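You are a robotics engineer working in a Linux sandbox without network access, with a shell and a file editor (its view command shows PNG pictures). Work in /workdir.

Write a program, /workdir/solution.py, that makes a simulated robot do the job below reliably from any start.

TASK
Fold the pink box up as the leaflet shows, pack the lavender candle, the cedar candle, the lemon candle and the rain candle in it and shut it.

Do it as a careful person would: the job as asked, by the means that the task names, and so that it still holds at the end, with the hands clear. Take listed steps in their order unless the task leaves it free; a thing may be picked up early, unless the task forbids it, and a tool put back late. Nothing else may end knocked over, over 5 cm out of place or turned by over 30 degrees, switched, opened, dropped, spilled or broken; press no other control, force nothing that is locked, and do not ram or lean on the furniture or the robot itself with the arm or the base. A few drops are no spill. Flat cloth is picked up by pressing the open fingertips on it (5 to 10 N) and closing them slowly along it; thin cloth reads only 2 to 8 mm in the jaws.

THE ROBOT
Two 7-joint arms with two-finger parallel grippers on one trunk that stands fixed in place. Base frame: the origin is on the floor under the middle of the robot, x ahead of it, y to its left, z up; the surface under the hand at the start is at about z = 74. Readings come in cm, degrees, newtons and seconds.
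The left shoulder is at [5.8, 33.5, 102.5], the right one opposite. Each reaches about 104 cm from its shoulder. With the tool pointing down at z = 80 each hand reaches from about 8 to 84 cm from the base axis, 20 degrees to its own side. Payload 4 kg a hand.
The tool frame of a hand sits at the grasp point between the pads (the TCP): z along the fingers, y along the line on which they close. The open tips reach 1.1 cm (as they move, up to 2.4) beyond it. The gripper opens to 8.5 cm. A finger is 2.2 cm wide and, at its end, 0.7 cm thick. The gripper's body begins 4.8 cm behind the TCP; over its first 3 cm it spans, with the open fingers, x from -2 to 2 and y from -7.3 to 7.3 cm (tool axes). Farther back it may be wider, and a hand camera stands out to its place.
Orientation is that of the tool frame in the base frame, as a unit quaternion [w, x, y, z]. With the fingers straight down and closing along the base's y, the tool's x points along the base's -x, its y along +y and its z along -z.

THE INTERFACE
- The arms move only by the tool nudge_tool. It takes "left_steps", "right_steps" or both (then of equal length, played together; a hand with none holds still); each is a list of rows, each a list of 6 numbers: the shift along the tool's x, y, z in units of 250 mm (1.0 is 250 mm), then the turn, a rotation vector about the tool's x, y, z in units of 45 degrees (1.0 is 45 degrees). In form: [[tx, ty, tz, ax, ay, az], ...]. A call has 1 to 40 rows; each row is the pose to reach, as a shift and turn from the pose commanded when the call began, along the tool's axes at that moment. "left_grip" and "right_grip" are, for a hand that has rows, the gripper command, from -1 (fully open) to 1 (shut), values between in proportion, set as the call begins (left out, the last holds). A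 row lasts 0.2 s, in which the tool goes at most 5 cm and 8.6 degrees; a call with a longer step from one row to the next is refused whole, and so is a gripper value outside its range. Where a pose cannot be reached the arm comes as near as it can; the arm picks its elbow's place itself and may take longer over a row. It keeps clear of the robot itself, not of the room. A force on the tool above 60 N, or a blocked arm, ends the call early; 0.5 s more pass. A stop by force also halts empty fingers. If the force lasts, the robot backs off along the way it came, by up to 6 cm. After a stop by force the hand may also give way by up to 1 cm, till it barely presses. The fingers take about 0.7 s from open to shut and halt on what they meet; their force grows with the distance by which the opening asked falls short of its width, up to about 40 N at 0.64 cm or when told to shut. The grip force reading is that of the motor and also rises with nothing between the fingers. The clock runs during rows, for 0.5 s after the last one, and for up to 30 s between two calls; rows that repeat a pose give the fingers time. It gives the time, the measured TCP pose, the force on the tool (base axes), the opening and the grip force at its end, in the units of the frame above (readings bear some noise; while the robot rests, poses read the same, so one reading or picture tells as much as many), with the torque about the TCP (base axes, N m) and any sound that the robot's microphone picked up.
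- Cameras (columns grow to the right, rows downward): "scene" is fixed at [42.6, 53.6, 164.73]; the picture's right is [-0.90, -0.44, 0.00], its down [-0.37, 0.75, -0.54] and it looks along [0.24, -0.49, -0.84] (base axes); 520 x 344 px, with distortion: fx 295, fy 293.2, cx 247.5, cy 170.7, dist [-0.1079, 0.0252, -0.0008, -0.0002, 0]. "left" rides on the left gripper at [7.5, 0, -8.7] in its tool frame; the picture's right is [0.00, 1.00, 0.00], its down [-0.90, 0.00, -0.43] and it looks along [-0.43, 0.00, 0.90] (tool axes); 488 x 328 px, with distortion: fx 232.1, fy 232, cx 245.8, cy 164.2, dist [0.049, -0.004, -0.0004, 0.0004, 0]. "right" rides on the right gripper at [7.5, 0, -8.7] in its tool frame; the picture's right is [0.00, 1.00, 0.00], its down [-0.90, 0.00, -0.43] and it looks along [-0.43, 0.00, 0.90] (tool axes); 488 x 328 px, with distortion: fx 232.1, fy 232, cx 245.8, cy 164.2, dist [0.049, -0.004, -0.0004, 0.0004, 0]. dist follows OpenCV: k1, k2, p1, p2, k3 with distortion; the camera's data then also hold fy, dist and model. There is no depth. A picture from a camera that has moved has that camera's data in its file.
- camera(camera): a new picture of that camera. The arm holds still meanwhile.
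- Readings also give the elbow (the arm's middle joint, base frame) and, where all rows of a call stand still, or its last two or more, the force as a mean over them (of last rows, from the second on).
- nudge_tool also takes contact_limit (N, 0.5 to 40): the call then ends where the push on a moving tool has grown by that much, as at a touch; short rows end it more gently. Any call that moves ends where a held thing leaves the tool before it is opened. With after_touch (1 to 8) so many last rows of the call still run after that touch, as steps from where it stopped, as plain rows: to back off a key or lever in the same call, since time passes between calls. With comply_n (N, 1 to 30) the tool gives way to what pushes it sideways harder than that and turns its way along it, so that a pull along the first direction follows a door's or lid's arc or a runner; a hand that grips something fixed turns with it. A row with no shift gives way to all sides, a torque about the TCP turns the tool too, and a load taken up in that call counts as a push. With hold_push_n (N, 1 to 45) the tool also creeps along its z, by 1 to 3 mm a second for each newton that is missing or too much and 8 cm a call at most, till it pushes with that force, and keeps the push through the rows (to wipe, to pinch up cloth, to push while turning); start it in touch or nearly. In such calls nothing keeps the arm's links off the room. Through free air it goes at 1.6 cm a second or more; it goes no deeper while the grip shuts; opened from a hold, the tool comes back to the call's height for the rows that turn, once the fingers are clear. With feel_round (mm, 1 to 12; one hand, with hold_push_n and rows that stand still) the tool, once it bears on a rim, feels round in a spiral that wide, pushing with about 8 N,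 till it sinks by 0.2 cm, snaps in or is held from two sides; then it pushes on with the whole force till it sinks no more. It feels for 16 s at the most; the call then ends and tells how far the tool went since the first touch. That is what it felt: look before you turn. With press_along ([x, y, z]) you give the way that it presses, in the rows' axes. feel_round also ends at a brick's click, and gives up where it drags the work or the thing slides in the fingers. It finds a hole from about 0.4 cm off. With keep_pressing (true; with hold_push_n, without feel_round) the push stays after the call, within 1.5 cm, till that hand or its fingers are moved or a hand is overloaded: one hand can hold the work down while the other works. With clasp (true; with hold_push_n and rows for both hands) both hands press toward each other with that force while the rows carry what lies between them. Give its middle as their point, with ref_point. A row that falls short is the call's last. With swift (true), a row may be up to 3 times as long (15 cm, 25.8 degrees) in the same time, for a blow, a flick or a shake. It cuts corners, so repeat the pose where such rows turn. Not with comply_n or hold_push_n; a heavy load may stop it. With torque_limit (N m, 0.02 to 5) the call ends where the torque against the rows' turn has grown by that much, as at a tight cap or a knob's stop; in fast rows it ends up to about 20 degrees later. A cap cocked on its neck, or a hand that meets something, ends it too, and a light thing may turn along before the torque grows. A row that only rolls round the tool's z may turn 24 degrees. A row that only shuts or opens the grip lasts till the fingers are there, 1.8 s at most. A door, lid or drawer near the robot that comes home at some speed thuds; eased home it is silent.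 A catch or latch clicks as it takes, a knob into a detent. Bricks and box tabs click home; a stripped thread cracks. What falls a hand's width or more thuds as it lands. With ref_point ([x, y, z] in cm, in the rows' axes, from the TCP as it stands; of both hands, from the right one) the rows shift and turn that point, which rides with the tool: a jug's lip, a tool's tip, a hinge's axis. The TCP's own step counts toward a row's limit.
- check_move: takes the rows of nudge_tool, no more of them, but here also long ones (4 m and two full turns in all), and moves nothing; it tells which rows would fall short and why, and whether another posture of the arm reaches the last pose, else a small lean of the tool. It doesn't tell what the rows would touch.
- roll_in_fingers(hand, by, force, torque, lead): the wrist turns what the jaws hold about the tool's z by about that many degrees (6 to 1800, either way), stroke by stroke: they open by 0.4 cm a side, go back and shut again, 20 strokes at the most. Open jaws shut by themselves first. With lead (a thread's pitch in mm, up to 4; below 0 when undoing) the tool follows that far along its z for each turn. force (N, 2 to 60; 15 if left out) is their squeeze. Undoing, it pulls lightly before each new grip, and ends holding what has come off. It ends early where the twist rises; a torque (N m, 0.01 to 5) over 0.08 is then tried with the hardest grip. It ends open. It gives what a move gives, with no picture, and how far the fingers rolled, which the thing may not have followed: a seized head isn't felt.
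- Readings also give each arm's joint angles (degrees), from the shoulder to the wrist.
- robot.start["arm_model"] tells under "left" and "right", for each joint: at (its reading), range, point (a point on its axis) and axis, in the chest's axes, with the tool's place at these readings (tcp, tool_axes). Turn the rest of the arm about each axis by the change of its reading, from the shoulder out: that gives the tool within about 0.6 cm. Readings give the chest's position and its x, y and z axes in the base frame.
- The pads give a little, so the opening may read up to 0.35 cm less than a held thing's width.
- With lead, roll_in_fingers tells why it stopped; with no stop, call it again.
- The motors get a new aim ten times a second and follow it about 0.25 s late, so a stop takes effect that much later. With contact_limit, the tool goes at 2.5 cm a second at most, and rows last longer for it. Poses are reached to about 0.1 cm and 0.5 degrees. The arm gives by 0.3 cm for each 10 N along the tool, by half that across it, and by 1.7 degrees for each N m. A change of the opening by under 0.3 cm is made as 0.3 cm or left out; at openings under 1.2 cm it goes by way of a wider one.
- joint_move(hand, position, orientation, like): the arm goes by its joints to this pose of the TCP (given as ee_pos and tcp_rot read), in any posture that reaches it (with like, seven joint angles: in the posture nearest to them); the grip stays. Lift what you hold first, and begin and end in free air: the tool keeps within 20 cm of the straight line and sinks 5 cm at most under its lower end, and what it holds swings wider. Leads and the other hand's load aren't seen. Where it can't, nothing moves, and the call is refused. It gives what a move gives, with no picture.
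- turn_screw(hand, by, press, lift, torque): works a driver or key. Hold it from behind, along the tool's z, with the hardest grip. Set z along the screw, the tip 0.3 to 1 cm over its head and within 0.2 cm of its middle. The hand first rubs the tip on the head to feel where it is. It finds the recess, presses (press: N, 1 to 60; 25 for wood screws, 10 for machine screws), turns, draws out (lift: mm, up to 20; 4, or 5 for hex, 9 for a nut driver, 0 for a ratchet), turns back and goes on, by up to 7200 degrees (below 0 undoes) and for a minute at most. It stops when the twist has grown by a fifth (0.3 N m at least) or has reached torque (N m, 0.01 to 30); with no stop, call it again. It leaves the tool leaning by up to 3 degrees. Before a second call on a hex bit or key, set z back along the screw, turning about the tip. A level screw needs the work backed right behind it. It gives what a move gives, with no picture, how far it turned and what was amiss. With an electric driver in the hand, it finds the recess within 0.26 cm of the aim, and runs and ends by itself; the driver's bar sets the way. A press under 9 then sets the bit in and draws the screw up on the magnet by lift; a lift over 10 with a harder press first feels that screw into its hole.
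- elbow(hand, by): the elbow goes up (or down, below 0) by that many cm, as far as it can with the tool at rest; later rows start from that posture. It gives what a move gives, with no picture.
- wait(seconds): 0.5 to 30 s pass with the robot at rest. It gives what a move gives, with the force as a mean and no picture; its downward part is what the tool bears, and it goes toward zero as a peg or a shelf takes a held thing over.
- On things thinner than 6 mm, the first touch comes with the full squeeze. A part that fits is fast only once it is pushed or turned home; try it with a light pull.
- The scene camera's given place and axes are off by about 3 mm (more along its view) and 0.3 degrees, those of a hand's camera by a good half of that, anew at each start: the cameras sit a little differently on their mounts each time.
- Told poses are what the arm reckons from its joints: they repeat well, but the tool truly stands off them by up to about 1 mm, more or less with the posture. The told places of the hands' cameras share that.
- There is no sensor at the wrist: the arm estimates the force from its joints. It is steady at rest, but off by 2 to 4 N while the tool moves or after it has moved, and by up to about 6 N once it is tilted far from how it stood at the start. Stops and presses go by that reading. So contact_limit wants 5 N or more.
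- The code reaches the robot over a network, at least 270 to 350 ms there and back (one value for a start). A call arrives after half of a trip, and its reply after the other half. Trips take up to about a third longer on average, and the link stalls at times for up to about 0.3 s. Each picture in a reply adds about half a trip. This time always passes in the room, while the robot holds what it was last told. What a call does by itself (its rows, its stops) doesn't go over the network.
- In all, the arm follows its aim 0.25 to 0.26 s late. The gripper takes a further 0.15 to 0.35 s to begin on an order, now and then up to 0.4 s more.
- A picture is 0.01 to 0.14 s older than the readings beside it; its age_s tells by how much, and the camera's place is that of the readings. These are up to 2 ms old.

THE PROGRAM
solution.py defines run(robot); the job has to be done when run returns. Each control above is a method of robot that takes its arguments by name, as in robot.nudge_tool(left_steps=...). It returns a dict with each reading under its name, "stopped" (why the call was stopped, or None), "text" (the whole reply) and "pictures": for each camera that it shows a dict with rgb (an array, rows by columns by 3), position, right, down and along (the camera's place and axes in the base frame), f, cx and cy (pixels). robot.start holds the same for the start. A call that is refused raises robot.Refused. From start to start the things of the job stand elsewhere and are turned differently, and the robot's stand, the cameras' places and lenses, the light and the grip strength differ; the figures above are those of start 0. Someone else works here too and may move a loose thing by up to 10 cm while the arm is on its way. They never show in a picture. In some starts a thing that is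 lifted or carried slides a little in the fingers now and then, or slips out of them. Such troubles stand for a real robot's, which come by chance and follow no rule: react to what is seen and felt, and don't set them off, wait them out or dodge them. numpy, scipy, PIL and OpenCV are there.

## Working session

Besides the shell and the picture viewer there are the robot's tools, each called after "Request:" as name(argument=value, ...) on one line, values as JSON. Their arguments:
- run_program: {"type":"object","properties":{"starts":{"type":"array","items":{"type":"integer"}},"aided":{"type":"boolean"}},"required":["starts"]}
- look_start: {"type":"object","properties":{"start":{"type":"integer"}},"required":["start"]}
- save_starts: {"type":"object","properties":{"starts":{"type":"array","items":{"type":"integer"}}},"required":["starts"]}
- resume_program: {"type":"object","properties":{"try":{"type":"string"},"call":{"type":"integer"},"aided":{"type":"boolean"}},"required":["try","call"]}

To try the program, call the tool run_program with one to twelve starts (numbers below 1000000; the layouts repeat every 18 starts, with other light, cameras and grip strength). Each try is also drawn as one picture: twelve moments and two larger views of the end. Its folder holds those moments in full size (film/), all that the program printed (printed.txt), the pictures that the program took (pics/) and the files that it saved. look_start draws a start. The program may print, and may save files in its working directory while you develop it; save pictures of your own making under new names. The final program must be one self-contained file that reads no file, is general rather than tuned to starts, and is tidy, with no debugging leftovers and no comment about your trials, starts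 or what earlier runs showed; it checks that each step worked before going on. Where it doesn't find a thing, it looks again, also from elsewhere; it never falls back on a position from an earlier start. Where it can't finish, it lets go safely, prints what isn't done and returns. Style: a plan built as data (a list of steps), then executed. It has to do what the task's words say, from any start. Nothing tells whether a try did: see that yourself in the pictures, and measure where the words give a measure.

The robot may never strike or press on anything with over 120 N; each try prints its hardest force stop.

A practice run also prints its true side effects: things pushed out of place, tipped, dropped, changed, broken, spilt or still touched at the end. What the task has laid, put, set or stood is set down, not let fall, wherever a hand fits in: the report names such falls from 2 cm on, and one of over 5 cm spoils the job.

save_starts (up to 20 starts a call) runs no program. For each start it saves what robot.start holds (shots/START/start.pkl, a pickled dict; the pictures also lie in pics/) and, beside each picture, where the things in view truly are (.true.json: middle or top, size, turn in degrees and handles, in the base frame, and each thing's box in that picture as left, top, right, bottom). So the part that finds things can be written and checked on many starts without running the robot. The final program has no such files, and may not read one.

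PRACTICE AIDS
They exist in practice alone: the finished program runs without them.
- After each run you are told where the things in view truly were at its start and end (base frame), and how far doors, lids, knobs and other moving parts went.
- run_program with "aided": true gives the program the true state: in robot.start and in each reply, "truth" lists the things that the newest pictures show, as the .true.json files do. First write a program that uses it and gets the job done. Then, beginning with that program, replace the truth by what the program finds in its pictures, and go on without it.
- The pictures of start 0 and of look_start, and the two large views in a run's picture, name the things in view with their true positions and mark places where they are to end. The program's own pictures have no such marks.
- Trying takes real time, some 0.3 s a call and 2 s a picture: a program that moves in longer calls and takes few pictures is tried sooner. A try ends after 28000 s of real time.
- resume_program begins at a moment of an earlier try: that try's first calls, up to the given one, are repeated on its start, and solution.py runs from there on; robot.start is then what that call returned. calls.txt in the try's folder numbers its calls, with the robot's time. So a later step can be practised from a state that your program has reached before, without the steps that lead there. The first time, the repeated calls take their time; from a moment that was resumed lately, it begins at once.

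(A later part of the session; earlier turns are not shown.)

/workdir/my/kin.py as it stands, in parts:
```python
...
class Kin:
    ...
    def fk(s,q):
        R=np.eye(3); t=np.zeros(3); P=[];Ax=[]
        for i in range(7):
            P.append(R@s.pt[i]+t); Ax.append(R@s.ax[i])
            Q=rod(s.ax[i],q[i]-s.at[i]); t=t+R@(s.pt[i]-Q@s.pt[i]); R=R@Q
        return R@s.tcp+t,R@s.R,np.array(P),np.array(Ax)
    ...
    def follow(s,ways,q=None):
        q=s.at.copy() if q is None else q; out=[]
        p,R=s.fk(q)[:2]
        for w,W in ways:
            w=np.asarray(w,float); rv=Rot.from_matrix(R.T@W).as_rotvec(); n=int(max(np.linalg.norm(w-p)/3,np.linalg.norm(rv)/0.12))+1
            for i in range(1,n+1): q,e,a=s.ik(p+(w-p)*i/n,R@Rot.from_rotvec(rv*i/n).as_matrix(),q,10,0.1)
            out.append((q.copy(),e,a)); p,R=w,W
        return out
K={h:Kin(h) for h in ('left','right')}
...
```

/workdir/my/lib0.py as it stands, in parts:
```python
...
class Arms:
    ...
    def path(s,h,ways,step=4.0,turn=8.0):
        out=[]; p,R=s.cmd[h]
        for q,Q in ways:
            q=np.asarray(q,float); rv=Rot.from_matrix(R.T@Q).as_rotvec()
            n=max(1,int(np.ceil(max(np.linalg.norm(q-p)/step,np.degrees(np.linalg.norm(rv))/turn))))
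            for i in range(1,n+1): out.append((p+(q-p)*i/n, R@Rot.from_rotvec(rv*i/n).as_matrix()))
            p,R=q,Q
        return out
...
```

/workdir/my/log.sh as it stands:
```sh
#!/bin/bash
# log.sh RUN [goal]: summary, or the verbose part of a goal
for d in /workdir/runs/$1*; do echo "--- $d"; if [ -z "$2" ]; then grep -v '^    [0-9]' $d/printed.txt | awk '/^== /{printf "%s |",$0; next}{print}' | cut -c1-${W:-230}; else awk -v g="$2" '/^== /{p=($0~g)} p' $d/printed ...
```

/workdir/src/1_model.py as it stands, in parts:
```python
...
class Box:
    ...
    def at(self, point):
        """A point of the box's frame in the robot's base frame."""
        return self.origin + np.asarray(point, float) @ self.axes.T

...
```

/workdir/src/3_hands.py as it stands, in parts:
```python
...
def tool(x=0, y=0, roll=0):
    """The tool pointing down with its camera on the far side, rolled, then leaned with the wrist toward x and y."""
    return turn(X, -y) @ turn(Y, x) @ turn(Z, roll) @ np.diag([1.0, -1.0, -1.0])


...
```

```bash
cd /workdir; python3 - <<'EOF'
import sys; sys.path.insert(0,'/workdir/my')
from kin import *
import glob
src=''.join(open(f).read() for f in sorted(glob.glob('/workdir/src/*.py'))); G={}; exec(src,G); tool=G['tool']
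for bx in (52.3,57.5):
  b=G['Box'](bx,0.5,0)
  for sg in (1,-1):
   for ly in (8,-4):
    W=[(np.array([bx-3,-20,97]),tool(x=-12,y=-10,roll=90)),(np.array([bx-3,-20,97]),tool(x=-12,y=-10)),(b.at((-8,-22,22)),tool(x=-13,y=-5,roll=90*sg)),(b.at((-12,-24,22)),tool(x=-15,roll=179*sg))]
    l=tool(x=-40,y=ly,roll=180)
    W+=[tuple(G['fingertip'](b,p,l)) for p in ((-13,-12.6,10),(-11,-12.6,-2.2),(-6.9,-12.6,-2),(-6.9,-9.7,4),(-14,-14,12))]
    o=K['right'].follow(W); print(bx,sg,ly)
    for q,e,a in (o[1],o[3],o[5],o[7]): print('   ',np.degrees(q).round(),round(e,1),round(a,1),K['right'].fk(q)[2][3].round())
EOF
for s in 14 1; do my/log.sh 038_start$s | grep -v "drag the\|move the" | cut -c1-215| sed -n '4,40p'; done
```

```text
52.3 1 8
    [  1.  16. -13. 106.  -4.  45. -12.] 0.0 0.0 [ 17. -33. 143.]
    [-27.   7. -51. 121.  18.  41. 144.] 0.0 0.0 [ 10. -36. 144.]
    [ 40.  57. -27. 136. 113.  65.  12.] 0.0 0.0 [ 33. -11. 125.]
    [ 37.  45. -28. 129. 102.  56.  32.] 0.0 0.0 [ 30. -16. 132.]
52.3 1 -4
    [  1.  16. -13. 106.  -4.  45. -12.] 0.0 0.0 [ 17. -33. 143.]
    [-27.   7. -51. 121.  18.  41. 144.] 0.0 0.0 [ 10. -36. 144.]
    [ 13.  79. -59. 144. 126. 100.  17.] 0.0 0.0 [ 46. -24. 111.]
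    [ 10.  62. -62. 136. 116.  82.  29.] 0.0 0.0 [ 43. -28. 123.]
52.3 -1 8
    [  1.  16. -13. 106.  -4.  45. -12.] 0.0 0.0 [ 17. -33. 143.]
    [  96.   19.   96.  124.  -26.   45. -165.] 0.0 0.0 [  6. -19. 142.]
    [ 106.   79.   68.  139. -129.   32. -124.] 0.0 0.0 [ -4.   7. 110.]
    [ 100.   62.   66.  131. -111.   17. -129.] 0.0 0.0 [  1.   4. 122.]
52.3 -1 -4
    [  1.  16. -13. 106.  -4.  45. -12.] 0.0 0.0 [ 17. -33. 143.]
    [  96.   19.   96.  124.  -26.   45. -165.] 0.0 0.0 [  6. -19. 142.]
    [  11.   84.  -64.  144.  -54. -107. -159.] 0.0 0.0 [ 47. -26. 107.]
    [   6.   70.  -71.  136.  -63.  -93. -146.] 0.0 0.0 [ 45. -30. 117.]
57.5 1 8
    [  4.  22.  -9.  97.  -5.  48. -10.] 0.0 0.0 [ 21. -33. 142.]
    [-27.  17. -53. 114.  28.  45. 137.] 0.0 0.0 [ 16. -39. 143.]
    [ 34.  56. -24. 131. 117.  60.  20.] 0.0 0.0 [ 35. -14. 126.]
    [ 33.  45. -23. 123. 104.  51.  39.] 0.0 0.0 [ 31. -17. 132.]
57.5 1 -4
    [  4.  22.  -9.  97.  -5.  48. -10.] 0.0 0.0 [ 21. -33. 142.]
    [-27.  17. -53. 114.  28.  45. 137.] 0.0 0.0 [ 16. -39. 143.]
    [ 25.  57. -27. 138. 135.  64.   5.] 0.0 0.0 [ 38. -19. 125.]
    [ 22.  45. -29. 130. 122.  49.  22.] 0.0 0.0 [ 33. -22. 133.]
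57.5 -1 8
    [  4.  22.  -9.  97.  -5.  48. -10.] 0.0 0.0 [ 21. -33. 142.]
    [  73.   18.   71.  117.  -23.   44. -169.] 0.0 0.0 [ 11. -20. 142.]
    [  48.   52.   -6.  132.  -60.  -47. -169.] 0.0 0.0 [ 29.  -9. 128.]
    [  40.   43.  -14.  124.  -76.  -44. -143.] 0.0 0.0 [ 28. -15. 133.]
57.5 -1 -4
    [  4.  22.  -9.  97.  -5.  48. -10.] 0.0 0.0 [ 21. -33. 142.]
    [  73.   18.   71.  117.  -23.   44. -169.] 0.0 0.0 [ 11. -20. 142.]
    [  18.   61.  -37.  138.  -47.  -71. -168.] 0.0 0.0 [ 41. -22. 123.]
    [   8.   56.  -52.  130.  -61.  -68. -146.] 0.0 0.0 [ 40. -29. 127.]
  #14 t27 look x1 r0.86 cpu0.3 E40 F3/2 (64.7 16.7 17.9) in 12.6/26.2 err(-0.07 0.06 -0.1)  
edge [ 4.83968417e+01 -9.37864495e-04] mounts {'left': [0.08, -0.01, 0.28, 0.15, -0.05, 0.06], 'right': [0.11, 0.18, 0.16, -0.04, 0.07, 0.06]} {'lavender': [56.6, 38.8], 'cedar': [64.7, 46.8], 'rain': [76.7, -33.7],
== 58 kink the far side |  #69 t151 look x1 r0.85 cpu0.4 E31 F20/5 (51.9 0.6 1.8) in 3.2/4.5 err(-0.06 0.04 -0.0) FS=21/21  !R4:5
== 69 fold up the near side |  #79 t180 look x1 r0.89 cpu2.0 E36 F19/14 (52.3 0.5 3.2) in 3.3/5.7 err(-0.09 0.06 -0.0) NS=76/75 NFE=-7/-7 NBE=-7/-7  !R4:5
== 86 fold up the near side |  #96 t218 look x1 r0.90 cpu1.9 E36 F19/21 (52.2 0.4 1.0) in 3.7/4.4 err(-0.09 0.05 -0.0) NS=85/84 NFE=-32/-33 NBE=-33/-33  !R4:6
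== 96 fold up the far side |  #106 t243 look x1 r0.94 cpu1.9 E29 F11/18 (51.8 0.6 4.2) in 2.5/5.7 err(-0.06 0.04 -0.0) FS=76/75 FFE=-5/-5 FBE=-5/-5 
== 113 fold up the far side |  #123 t280 look x1 r0.93 cpu2.0 E29 F18/20 (52.2 0.5 1.4) in 3.6/4.6 err(-0.06 0.03 0.1) FS=85/84 FFE=-18/-30 FBE=-30/-30 
== 123 turn in the back ears |  #142 t333 look x1 r0.93 cpu1.6 E35 F20/3 (52.3 0.5 1.6) in 3.6/4.7 err(-0.07 0.03 -0.1) NS=81/80 NBE=89/89 FFE=-18/-30 FBE=91/91 
== 142 turn in the front ears |  #161 t383 look x1 r0.92 cpu1.6 E29 F3/17 (52.3 0.6 1.8) in 3.5/4.9 err(-0.05 0.05 -0.1) NFE=92/91 FFE=91/90 
== 168 crease the inner wall |  #190 t443 look x1 r0.91 cpu0.5 E55 F6/18 (52.0 0.4 0.1) in 3.6/3.7 err(-0.07 0.04 -0.1) WT=40/37 IW=21/22 
== 190 lift the front wall |  #205 t473 look x1 r0.91 cpu0.5 E55 F4/17 (52.1 0.4 0.3) in 3.6/3.8 err(-0.08 0.07 -0.0) FW=35/34 
== 205 roll the front wall over the ears |   >> 218 nudge_tool ['stopped in row 3 (left hand): the held thing left the tool']
  #225 t513 look x1 r0.92 cpu1.5 E38 F6/19 (52.1 0.5 0.8) in 3.5/4.1 err(-0.07 0.05 -0.0) FW=90/90 WT=75/74 IW=102/105 NS=89/88 FS=89/88 FFE=87/90 
== 225 press the tabs home |   >> 227 nudge_tool ['heard: click, click']
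  #231 t524 look x1 r0.93 cpu0.5 E17 F23/2 (52.1 0.5 0.8) in 3.6/4.1 err(-0.05 0.07 -0.2) WT=90/85 IW=90/94 FFE=86/90 
== 231 kink the far wing |  #242 t560 look x1 r0.93 cpu0.5 E32 F5/18 (52.6 0.6 -0.0) in 4.2/4.2 err(-0.06 0.04 -0.0) WT=89/85 IW=90/94 FG=19/22 FFE=86/90 
== 242 fold up the near wing |  #252 t589 look x1 r0.92 cpu0.5 E32 F4/22 (53.2 0.6 -0.7) in 4.9/4.3 err(-0.05 0.04 -0.1) WT=89/85 IW=90/94 NG=87/85 FFE=86/90 
== 259 fold up the near wing |  #269 t630 look x1 r0.92 cpu0.5 E33 F3/20 (52.0 0.5 -0.4) in 3.7/3.4 err(-0.04 0.01 -0.0) WT=89/85 IW=90/94 NG=95/94 FFE=86/90 
== 269 fold up the far wing |  #279 t656 look x1 r0.92 cpu0.5 E33 F16/3 (52.4 0.5 -1.9) in 4.4/2.9 err(-0.07 0.04 -0.1) WT=90/85 IW=90/94 FG=89/88 
== 279 fold up the far wing |  #289 t682 look x1 r0.91 cpu0.5 E33 F14/3 (52.4 0.5 -2.0) in 4.4/2.9 err(-0.06 0.02 -0.1) WT=90/85 IW=91/94 FG=96/95 FFE=86/90 
== 296 crease the flap |  #306 t720 look x1 r0.90 cpu0.5 E33 F16/4 (52.3 0.4 0.6) in 3.8/4.2 err(-0.10 -0.02 0.0) WT=90/85 IW=90/94 FLAP=57/55 FFE=86/90 
== 306 raise the back wall |   >> 312 nudge_tool ["right hand out of reach, approached as far as the arm can: row 2 (row 2: the arm would meet the robot's body; short by 0.9 cm and 0.0 degrees)"]
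raise the back wall: the right hand fell short of its pose
  #318 t751 look x1 r0.90 cpu0.6 E33 F20/3 (52.4 0.4 0.5) in 3.9/4.2 err(-0.11 -0.03 0.2) WT=90/85 IW=90/94 BW=-0/-0 FFE=86/90  !R7:6 !R4:4 !R2:6
== 318 raise the back wall |   >> 324 nudge_tool ["right hand out of reach, approached as far as the arm can: row 2 (row 2: the arm would meet the robot's body; short by 1.1 cm and 0.0 degrees)"]
raise the back wall: the right hand fell short of its pose
  #330 t779 look x1 r0.91 cpu0.7 E33 F21/2 (52.3 0.5 0.6) in 3.8/4.2 err(-0.11 0.02 0.2) WT=90/85 IW=90/94 BW=-0/-0 FFE=86/90  !R4:4 !R2:6 !R6:12
== 330 raise the back wall |   >> 336 nudge_tool ["right hand out of reach, approached as far as the arm can: row 2 (row 2: the arm would meet the robot's body; short by 0.9 cm and 0.0 degrees)"]
raise the back wall: the right hand fell short of its pose
  #342 t806 look x1 r0.91 cpu0.7 E33 F21/2 (52.4 0.5 0.6) in 3.9/4.3 err(-0.11 0.01 -0.1) WT=90/85 IW=90/94 BW=-0/0 FFE=86/90  !R4:4 !R2:6
Stopped at: raise the back wall. Not done: raise the back wall
edge [ 4.84904384e+01 -1.85773666e-03] mounts {'left': [0.0, 0.13, 0.11, 0.05, 0.09, 0.06], 'right': [0.14, 0.17, 0.01, -0.01, 0.02, 0.07]} {'lavender': [66.2, 28.7], 'rain': [68.0, -40.1], 'lemon': [83.5, -35.8], '
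== 27 kink the far side |  #38 t76 look x1 r0.88 cpu0.5 E27 F19/7 (52.6 -0.4 2.3) in 3.6/5.3 err(0.04 0.20 -0.1) FS=22/20  !R4:5 !R7:-0
== 45 fold up the near side |  #55 t114 look x1 r0.92 cpu2.0 E32 F20/11 (52.5 -0.4 0.8) in 3.8/4.4 err(0.06 0.20 0.2) NS=76/75 NFE=-8/-7 NBE=-8/-7  !R4:7 !R7:-0
== 55 fold up the near side |  #65 t140 look x1 r0.93 cpu1.9 E32 F22/18 (52.7 -0.5 1.4) in 3.9/4.9 err(0.06 0.16 0.0) NS=85/85 NFE=-35/-35 NBE=-34/-35  !R4:6 !R7:4
== 72 fold up the far side |  #82 t178 look x1 r0.95 cpu2.0 E25 F14/17 (51.2 -0.3 4.3) in 1.9/5.1 err(0.00 0.19 0.0) FS=74/74 FFE=-4/-3 FBE=-3/-3 
== 89 fold up the far side |  #99 t217 look x1 r0.96 cpu2.0 E25 F20/17 (52.1 -0.3 1.8) in 3.3/4.6 err(0.05 0.16 0.1) FS=84/84 FFE=-18/-28 FBE=-27/-28 
== 99 turn in the back ears |  #118 t265 look x1 r0.93 cpu1.5 E32 F21/4 (52.2 -0.3 1.9) in 3.3/4.7 err(0.02 0.20 0.0) NS=82/81 NBE=89/89 FFE=-18/-28 FBE=86/87 
== 118 turn in the front ears |  #137 t312 look x1 r0.93 cpu1.5 E25 F4/18 (52.2 -0.3 2.0) in 3.3/4.8 err(0.08 0.18 -0.2) NFE=86/87 FFE=88/87 
== 144 crease the inner wall |  #164 t366 look x1 r0.93 cpu0.5 E51 F7/17 (52.3 -0.4 0.1) in 3.8/3.8 err(0.06 0.15 -0.1) WT=42/39 IW=18/20 
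== 164 lift the front wall |  #179 t398 look x1 r0.93 cpu0.5 E60 F4/17 (52.3 -0.4 0.2) in 3.8/3.9 err(0.09 0.17 -0.1) FW=34/33 
== 179 roll the front wall over the ears |   >> 190 nudge_tool ['stopped in row 3 (left hand): the held thing left the tool']
  #199 t438 look x1 r0.94 cpu1.4 E37 F6/19 (52.4 -0.1 0.1) in 3.9/4.0 err(0.07 0.17 -0.0) FW=89/90 WT=74/76 IW=101/103 NS=89/89 NFE=82/90 FS=89/89 FFE=83/90 
== 199 press the tabs home |   >> 201 nudge_tool ['heard: click, click']
  #205 t448 look x1 r0.95 cpu0.4 E17 F22/4 (52.4 -0.1 0.2) in 3.9/4.0 err(0.04 0.17 -0.1) WT=90/83 IW=90/96 NFE=80/90 FFE=83/90 
== 205 kink the far wing |  #216 t482 look x1 r0.94 cpu0.5 E32 F4/17 (52.9 0.1 -0.5) in 4.6/4.1 err(0.06 0.20 0.0) WT=90/83 IW=90/96 NFE=78/90 FG=21/22 FFE=83/90 
== 216 fold up the near wing |  #226 t510 look x1 r0.95 cpu0.4 E32 F5/18 (53.4 0.1 -1.1) in 5.2/4.2 err(0.05 0.19 0.1) WT=90/83 IW=90/96 NG=86/85 NFE=78/90 FFE=82/90 
== 233 fold up the near wing |  #243 t550 look x1 r0.95 cpu0.5 E33 F4/19 (51.9 0.0 -0.5) in 3.6/3.1 err(0.06 0.17 0.0) WT=90/83 IW=90/96 NG=94/93 NFE=78/90 FFE=82/90 
== 243 fold up the far wing |  #253 t577 look x1 r0.95 cpu0.5 E33 F14/3 (52.3 -0.1 -1.8) in 4.2/2.7 err(0.03 0.17 0.1) WT=89/83 IW=90/96 NFE=78/90 FG=87/86 FFE=82/90 
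== 260 fold up the far wing |  #270 t612 look x1 r0.95 cpu0.5 E33 F14/3 (52.6 -0.2 0.3) in 4.1/4.2 err(0.08 0.18 -0.0) WT=89/83 IW=90/96 NFE=78/90 FG=95/94 FFE=82/90 
== 270 crease the flap |  #280 t635 look x1 r0.95 cpu0.5 E33 F14/4 (52.6 -0.2 0.5) in 4.1/4.3 err(0.06 0.15 -0.1) WT=89/83 IW=90/96 FLAP=57/55 NFE=78/90 FFE=81/90 
== 280 raise the back wall |  #293 t670 look x1 r0.93 cpu0.7 E33 F22/9 (53.1 -0.1 3.8) in 3.8/6.7 err(0.02 0.14 0.1) WT=88/83 IW=88/96 BW=30/31 NFE=77/90 FFE=81/90  !R4:7
== 293 push the tray back onto the table |  #300 t682 look x1 r0.92 cpu0.4 E31 F2/6 (59.0 -0.1 -0.3) in 10.6/10.3 err(0.03 0.14 -0.1) WT=88/83 IW=89/96 BW=26/28 NFE=79/90 FFE=82/90 
== 300 pack the lavender candle |  #313 t708 look x1 r0.94 cpu0.3 E40 F4/4 (58.8 0.0 0.0) in 10.4/10.3 err(0.03 0.12 0.0) WT=88/83 IW=89/96 NFE=81/90 FFE=81/90 
== 313 pack the cedar candle |  #327 t736 look x1 r0.92 cpu0.3 E46 F3/4 (58.9 0.3 -0.5) in 10.6/10.1 err(0.03 0.15 0.0) WT=88/83 IW=89/96 NFE=82/90 FFE=81/90 
== 327 pack the lemon candle |  #339 t757 look x1 r0.93 cpu0.3 E42 F2/4 (58.9 0.3 -0.4) in 10.5/10.1 err(-0.00 0.13 0.1) WT=88/83 IW=89/96 NFE=83/90 FFE=81/90 
== 339 pack the lemon candle |  #352 t786 look x1 r0.92 cpu0.3 E42 F2/4 (58.9 0.3 -0.5) in 10.6/10.1 err(0.02 0.14 0.0) WT=88/83 IW=89/96 NFE=84/90 FFE=81/90 
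== 352 pack the rain candle |  #365 t813 look x1 r0.92 cpu0.3 E42 F2/3 (58.9 0.3 -0.5) in 10.6/10.1 err(0.02 0.14 0.0) WT=88/83 IW=89/96 NFE=83/90 FFE=81/90 
== 365 shut the lid |  #382 t853 look x1 r0.97 cpu2.8 E49 F3/5 (59.1 0.4 -0.5) in 10.8/10.3 err(0.07 0.13 -0.0) WT=88/83 IW=89/96 BW=89/90 LID=93/90 FLAP=93/91 NFE=82/90 FFE=80/90 FBE=86/90 lav~0.5 ced~0.4 lem~0.4 r
The box is folded, packed and shut. 382 853.3
--- /workdir/runs/038_start14
== 0 find the blank, the candles and the edge of the table |   joint_move left [-11, 36, -27, 76, 8, 60, -14]
  #5 t16 look x1 r0.85 cpu0.4 E47 F2/2 (64.9 16.8 17.9) err(0.10 0.21 -0.1)  
  #14 t27 look x1 r0.86 cpu0.3 E40 F3/2 (64.7 16.7 17.9) in 12.6/26.2 err(-0.07 0.06 -0.1)  
edge [ 4.83968417e+01 -9.37864495e-04] mounts {'left': [0.08, -0.01, 0.28, 0.15, -0.05, 0.06], 'right': [0.11, 0.18, 0.16, -0.04, 0.07, 0.06]} {'lavender': [56.6, 38.8], 'cedar': [64.7, 46.8], 'rain': [76.7, -33.7],
== 58 kink the far side |  #69 t151 look x1 r0.85 cpu0.4 E31 F20/5 (51.9 0.6 1.8) in 3.2/4.5 err(-0.06 0.04 -0.0) FS=21/21  !R4:5
== 69 fold up the near side |  #79 t180 look x1 r0.89 cpu2.0 E36 F19/14 (52.3 0.5 3.2) in 3.3/5.7 err(-0.09 0.06 -0.0) NS=76/75 NFE=-7/-7 NBE=-7/-7  !R4:5
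== 86 fold up the near side |  #96 t218 look x1 r0.90 cpu1.9 E36 F19/21 (52.2 0.4 1.0) in 3.7/4.4 err(-0.09 0.05 -0.0) NS=85/84 NFE=-32/-33 NBE=-33/-33  !R4:6
```

```bash
cd /workdir && wc -l src/*.py my/*.py && cat src/1_model.py
```

```text
   167 src/1_model.py
   306 src/2_vision.py
   197 src/3_hands.py
   574 src/4_job.py
    15 my/build.py
    16 my/e1.py
    53 my/e10.py
    15 my/e11.py
    39 my/e12.py
    23 my/e13.py
    33 my/e14.py
    18 my/e15.py
    41 my/e16.py
    65 my/e17.py
    33 my/e18.py
   137 my/e19.py
    22 my/e2.py
    28 my/e20.py
    32 my/e3.py
    33 my/e4.py
    53 my/e5.py
    32 my/e6.py
    59 my/e7.py
     8 my/e8.py
    76 my/e9.py
    48 my/kin.py
   125 my/lib0.py
     8 my/mont.py
    12 my/pics.py
    23 my/proj.py
    39 my/refit.py
   102 my/tail.py
     7 my/tr.py
    12 my/truth.py
    22 my/v1.py
    16 my/v2.py
    24 my/v3.py
    13 my/v4.py
    13 my/v5.py
    13 my/v6.py
    15 my/v7.py
    14 my/x1.py
  2581 total
"""Fold a mailer box from its flat blank, pack four candles in it and shut it.

Flat card cannot be lifted off a bare top, so the blank is first dragged until one long side overhangs
the table's edge. One hand then holds the card down while a fingertip of the other creases a panel well
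past its place, since the card springs back by about half. Between the steps a jointed model of the box is
fitted to the hand cameras' pictures; it tells where the box lies and whether each fold has taken.

Lengths are in cm and angles in degrees. The box's own frame has its origin under the middle of its base,
x away from the robot, y toward its front wall and z up.
"""
from collections import namedtuple

import cv2
import numpy as np
from scipy.ndimage import gaussian_filter1d, map_coordinates
from scipy.spatial.transform import Rotation

X, Y, Z = np.eye(3)
TABLE = 74.0
CARD = 0.26
NEAR, FAR = -1, 1


# ---------------------------------------------------------------- geometry

def unit(v):
    v = np.asarray(v, float)
    return v / np.linalg.norm(v, axis=-1, keepdims=True)


def turn(axis, degrees):
    """Rotation matrix about an axis."""
    return cv2.Rodrigues(unit(axis) * np.radians(degrees))[0]


def cos(degrees):
    return np.cos(np.radians(degrees))


def sin(degrees):
    return np.sin(np.radians(degrees))


# ---------------------------------------------------------------- the box

class Panel:
    """A convex piece of the flat blank. Its first edge is the crease that joins it to its parent."""

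    def __init__(self, parent, outline, creases=()):
        self.parent = parent
        self.corners = np.array([(x, y, CARD / 2) for x, y in outline])
        sides = np.roll(self.corners, -1, axis=0) - self.corners
        outward = np.cross(unit(sides), Z)
        outward *= np.sign(np.sum(outward * (self.corners - self.corners.mean(0)), axis=1))[:, None]
        self.hinge, self.leaves = self.corners[0], -outward[0]
        self.normals = np.vstack([Z, -Z, outward])
        self.offsets = np.r_[CARD, 0, np.sum(outward * self.corners, axis=1)]
        self.pink = np.array([True, True] + [i == 0 or i in creases for i in range(len(sides))])
        counts = [max(1, round(np.linalg.norm(side) / 0.6)) for side in sides]
        self.points = np.array([corner + side * (i + 0.5) / n
                                for corner, side, n in zip(self.corners, sides, counts) for i in range(n)])
        self.tangents = np.repeat(unit(sides), counts, axis=0)


def strip(x0, y0, x1, y1):
    """Outline between two lines across the blank, given by their half widths and their places."""
    return [(-x0, y0), (x0, y0), (x1, y1), (-x1, y1)]


def side_name(side):
    return 'near side' if side == NEAR else 'far side'


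def ear_name(side, end):
    return ('near ' if side == NEAR else 'far ') + ('front ear' if end > 0 else 'back ear')


def wing_name(side):
    return 'near wing' if side == NEAR else 'far wing'


def blank():
    panels = {
        'base': Panel(None, strip(8.15, -8.65, 8.15, 8.65), creases=(1, 2, 3)),
        'front wall': Panel('base', strip(8.2, 8.65, 8.2, 13.75), creases=(2,)),
        'wall top': Panel('front wall', strip(7.9, 13.75, 7.9, 14.43), creases=(2,)),
        'inner wall': Panel('wall top', strip(7.9, 14.43, 7.62, 19.43)),
        'back wall': Panel('base', strip(8.2, -8.65, 8.2, -13.8), creases=(2,)),
        'lid': Panel('back wall', strip(7.75, -13.8, 7.75, -30.1), creases=(1, 2, 3)),
        'flap': Panel('lid', strip(7.2, -30.1, 6.1, -34.45)),
    }
    side = [(8.15, -8.35), (8.15, 8.35), (13.3, 8.35), (13.3, -8.35)]
    ear = [(8.45, 8.35), (13.1, 8.35), (13.1, 12.25), (12.1, 14.23), (8.45, 14.23)]
    wing = [(7.75, -29.5), (7.75, -14.5), (8.9, -14.85), (10.2, -16), (11.2, -17.3), (12, -19.2), (12, -27.9)]
    for s in (NEAR, FAR):
        panels[side_name(s)] = Panel('base', [(s * x, y) for x, y in side], creases=(1, 3))
        panels[wing_name(s)] = Panel('lid', [(s * x, y) for x, y in wing])
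        for end in (1, -1):
            panels[ear_name(s, end)] = Panel(side_name(s), [(s * x, end * y) for x, y in ear])
    return panels


PANELS = blank()
CREASES = [name for name in PANELS if name != 'base']


class Box:
    """Where the box lies on the table and how far each of its creases is folded."""

    def __init__(self, x, y, yaw, folds=None):
        self.x, self.y, self.yaw = x, y, yaw
        self.folds = dict(folds or dict.fromkeys(CREASES, 0.0))
        self.origin, self.axes = np.array([x, y, TABLE]), turn(Z, yaw)

    def __getitem__(self, crease):
        return self.folds[crease]

    def at(self, point):
        """A point of the box's frame in the robot's base frame."""
        return self.origin + np.asarray(point, float) @ self.axes.T

    def local(self, point):
        return (np.asarray(point, float) - self.origin) @ self.axes

    def moved(self, dx, dy, dyaw):
        return Box(self.x + dx, self.y + dy, self.yaw + dyaw, self.folds)

    def folded(self, folds):
        return Box(self.x, self.y, self.yaw, {**self.folds, **folds})

    def frames(self):
        """For each panel, the rotation and shift that take it from the flat blank to its place."""
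        frames = {'base': (self.axes, self.origin)}
        for name in CREASES:
            panel = PANELS[name]
            axes, origin = frames[panel.parent]
            fold = turn(np.cross(panel.leaves, Z), self.folds[name])
            frames[name] = (axes @ fold, origin + axes @ (panel.hinge - fold @ panel.hinge))
        return frames

    def cast(self, eye, rays):
        """For each ray from the eye, how far off it meets the box and on which panel's pink (0 for none, or a cut edge)."""
        shape, rays = rays.shape[:-1], rays.reshape(-1, 3).astype(np.float32)
        depth, pink = np.full(len(rays), np.inf, np.float32), np.zeros(len(rays), int)
        for number, (name, (axes, origin)) in enumerate(self.frames().items(), 1):
            panel = PANELS[name]
            corners = unit(panel.corners @ axes.T + origin - eye)
            middle = unit(corners.mean(0))
            near = np.flatnonzero(rays @ middle >= np.cos(np.arccos((corners @ middle).min()) + 0.03))
            normals = panel.normals @ axes.T
            slope = normals.astype(np.float32) @ rays[near].T + 1e-9
            reach = (panel.offsets + normals @ (origin - eye)).astype(np.float32)[:, None] / slope
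            entries = np.where(slope < 0, reach, 0)
            entry = entries.max(0)
            hit = (entry < np.where(slope > 0, reach, np.inf).min(0)) & (entry < depth[near])
            depth[near[hit]], pink[near[hit]] = entry[hit], number * panel.pink[entries[:, hit].argmax(0)]
        return depth.reshape(shape), pink.reshape(shape)


def family(names):
    """These panels and all that hang on them."""
    found = set(names)
    for name in CREASES:
        if PANELS[name].parent in found:
            found.add(name)
    return found
```

```bash
cd /workdir && cat src/3_hands.py
```

```text
# ---------------------------------------------------------------- the hands

HANDS = ('left', 'right')
OUTWARD = {'left': 1, 'right': -1}
OTHER = {'left': 'right', 'right': 'left'}
OPEN = 8.5
USUAL_POSTURE = [-15, 30, -45, 85, 20, 75, 0]
Pose = namedtuple('Pose', 'position axes')


class Trouble(Exception):
    """A move or a look that did not go as planned; the step may be tried again."""


def tool(x=0, y=0, roll=0):
    """The tool pointing down with its camera on the far side, rolled, then leaned with the wrist toward x and y."""
    return turn(X, -y) @ turn(Y, x) @ turn(Z, roll) @ np.diag([1.0, -1.0, -1.0])


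def shifted(pose, by):
    return Pose(pose.position + by, pose.axes)


def wrist(pose):
    return pose.position - 31 * pose.axes[:, 2]


def rotation_between(axes, other):
    """Rotation vector, in degrees about the first axes, that takes them to the other."""
    return Rotation.from_matrix(axes.T @ other).as_rotvec(degrees=True)


def blend(pose, other, share):
    spin = Rotation.from_rotvec(rotation_between(pose.axes, other.axes) * share, degrees=True)
    return Pose(pose.position + (other.position - pose.position) * share, pose.axes @ spin.as_matrix())


def gap(pose, other):
    """Distance and angle between two poses."""
    return np.array([np.linalg.norm(other.position - pose.position), np.linalg.norm(rotation_between(pose.axes, other.axes))])


def fingertip(box, point, lean, width=0.0, aside=0.0):
    """The pose that puts the fingers' ends at a point of the box's frame; aside picks a place across the jaws."""
    length = np.sqrt(5.75 ** 2 - (width / 2 - 0.57) ** 2) - 3.3
    axes = box.axes @ lean
    return Pose(box.at(point) - axes @ [0, aside, length], axes)


def behind_panel(box, hinge, leaves, length, angle, lean, overlap=1.2, lowest=-np.inf):
    """The pose in which the shut fingers push a panel, folded by this angle, from behind and near its free edge."""
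    along, face = leaves * cos(angle) + Z * sin(angle), Z * cos(angle) - leaves * sin(angle)
    axis = np.cross(leaves, Z)
    fingers = unit(lean[:, 2] - axis * (lean[:, 2] @ axis))
    front = np.cross(axis, fingers)
    front *= np.sign(front @ (face - along))
    on_edge = fingers @ face < 0
    contact = np.array([*hinge, CARD / 2]) + length * along - CARD / 2 * face + overlap * (fingers if on_edge else -along)
    tip = contact - front * (abs(front @ lean) @ [0.8, 0.42, 0]) + 0.3 * (fingers - (front if on_edge else face))
    return fingertip(box, (tip[0], tip[1], max(tip[2], lowest)), lean)


class Hands:
    """Both arms, moved through poses given in the base frame."""

    def __init__(self, robot):
        self.robot, self.reply = robot, robot.start
        self.model = robot.start['arm_model']
        self.aim = {hand: self.pose(hand) for hand in HANDS}
        self.mounts = {hand: np.zeros(6) for hand in HANDS}
        self.sounds = ''

    def pose(self, hand):
        w, x, y, z = self.reply[f'{hand}_tcp_rot']
        return Pose(np.array(self.reply[f'{hand}_ee_pos'], float), Rotation.from_quat([x, y, z, w]).as_matrix())

    def width(self, hand):
        return self.reply[f'{hand}_width']

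    def force(self, hand):
        return np.array(self.reply[f'{hand}_contact_force'], float)

    def look(self, hand):
        return View(self.robot.camera(camera=hand)['pictures'][hand], self.mounts[hand])

    def reaches(self, hand, pose):
        """Whether the wrist comes to lie within the arm's length from the shoulder."""
        shoulder = np.add(self.reply['chest position'], self.model[hand]['point'][1])
        return 27 < np.linalg.norm(wrist(pose) - shoulder) < 72.5

    def rolled(self, hand, pose):
        """A way to the pose that rolls the tool in the direction which keeps the last joint nearer its middle."""
        start, model = self.aim[hand], self.model[hand]
        relative = start.axes.T @ pose.axes
        twist = np.degrees(np.arctan2(relative[1, 0] - relative[0, 1], relative[0, 0] + relative[1, 1]))
        sense = np.dot(model['axis'][6], model['tool_axes'][2])
        twist = min((twist - 360, twist, twist + 360), key=lambda t: abs(self.reply[f'{hand}_joint angles'][6] + sense * t) + 0.1 * abs(t))
        unrolled = Pose(pose.position, pose.axes @ turn(Z, -twist))
        legs = int(abs(twist) // 100) + 1
        way = [blend(start, unrolled, (i + 1) / legs) for i in range(legs)]
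        return [Pose(leg.position, leg.axes @ turn(Z, twist * (i + 1) / legs)) for i, leg in enumerate(way)]

    def grip(self, hand, width):
        self.move({hand: [self.aim[hand]] * 2}, grips={hand: width})

    def lift(self, hand, by):
        self.move({hand: [shifted(self.aim[hand], Z * by)]})

    def move(self, ways, pace=4.0, spin=8.0, grips=None, touch=None, loaded=False):
        """Take each hand through its poses, leg by leg together, by pace cm and spin degrees a row at most.

        With touch, the move ends where the push has grown by that many newtons, and True is returned.
        """
        options = {f'{hand}_grip': 1 - 2 * width / OPEN for hand, width in (grips or {}).items()}
        if touch:
            options['contact_limit'] = touch
        rows = self._rows(ways, pace, spin)
        for _ in range(len(rows) + 3):
            if not rows:
                return False
            batch, before = rows[:self._batch_size(rows)], dict(self.aim)
            stopped = self._send(batch, options)
            if not stopped:
                rows = rows[len(batch):]
                self._check_arrival(batch[-1])
                if 'left' in ways and pace > 1:
                    self._tuck_elbow()
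            elif 'held thing' in stopped and not loaded:
                last = min(range(len(batch)), key=lambda i: sum(gap(batch[i][h], self.aim[h]) @ [1, 0.2] for h in batch[i]))
                rows = self._rows({hand: [row.get(hand, before[hand]) for row in rows[last:]] for hand in HANDS}, pace, spin)
            elif touch and 'held thing' not in stopped:
                return True
            else:
                raise Trouble(stopped)
        raise Trouble('the move keeps being stopped')

    def _rows(self, ways, pace, spin):
        rows, start = [], {hand: self.aim[hand] for hand in ways}
        for leg in range(max(len(way) for way in ways.values())):
            end = {hand: way[min(leg, len(way) - 1)] for hand, way in ways.items()}
            count = int(max(max(gap(start[hand], end[hand]) / [pace, spin]) for hand in ways) - 1e-6) + 1
            rows += [{hand: blend(start[hand], end[hand], (i + 1) / count) for hand in ways} for i in range(count)]
            start = end
        return rows

    def _batch_size(self, rows):
        """How many rows go into one call: it may neither turn a tool too far nor swing the left arm far outward."""
        limit = max(wrist(self.aim['left'])[1] + 8, 36)
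        for i, row in enumerate(rows[1:40], 1):
            if any(gap(self.aim[hand], pose)[1] > 120 for hand, pose in row.items()):
                return i
            if 'left' in row and wrist(row['left'])[1] > limit:
                return i
        return min(len(rows), 40)

    def _tuck_elbow(self):
        """Keep the left elbow high and inward, away from the wall beside the table."""
        if self.reply['left_elbow'][1] > 48:
            try:
                self.reply = self.robot.elbow(hand='left', by=12)
            except self.robot.Refused:
                pass

    def _send(self, rows, options):
        steps = {}
        for hand in rows[0]:
            start = self.aim[hand]
            steps[f'{hand}_steps'] = [np.r_[(row[hand].position - start.position) @ start.axes / 25,
                                            rotation_between(start.axes, row[hand].axes) / 45].tolist() for row in rows]
        try:
            self.reply = self.robot.nudge_tool(**steps, **options)
        except self.robot.Refused as refusal:
            raise Trouble(f'a move was refused: {refusal}') from None
        self.sounds += ' '.join(line for line in self.reply['text'].splitlines() if line.startswith('heard'))
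        self.aim.update({hand: self.pose(hand) for hand in HANDS} if self.reply['stopped'] else rows[-1])
        return self.reply['stopped']

    def _check_arrival(self, row):
        for hand, pose in row.items():
            if np.any(gap(pose, self.pose(hand)) > [2.0, 5.0]):
                self.aim[hand] = self.pose(hand)
                raise Trouble(f'the {hand} hand fell short of its pose')

    def settle(self):
        """In free air: undo a shoulder that is turned over, and drop any offset between the poses asked for and reached."""
        for hand in HANDS:
            if self.reply[f'{hand}_joint angles'][1] < -10:
                try:
                    self.reply = self.robot.joint_move(hand=hand, position=self.reply[f'{hand}_ee_pos'],
                                                       orientation=self.reply[f'{hand}_tcp_rot'], like=USUAL_POSTURE)
                    self.aim[hand] = self.pose(hand)
                except self.robot.Refused as refusal:
                    print(f'the {hand} arm keeps its posture: {refusal}')
            if np.any(gap(self.aim[hand], self.pose(hand)) > [0.2, 0.7]):
                self.aim[hand] = self.pose(hand)
```

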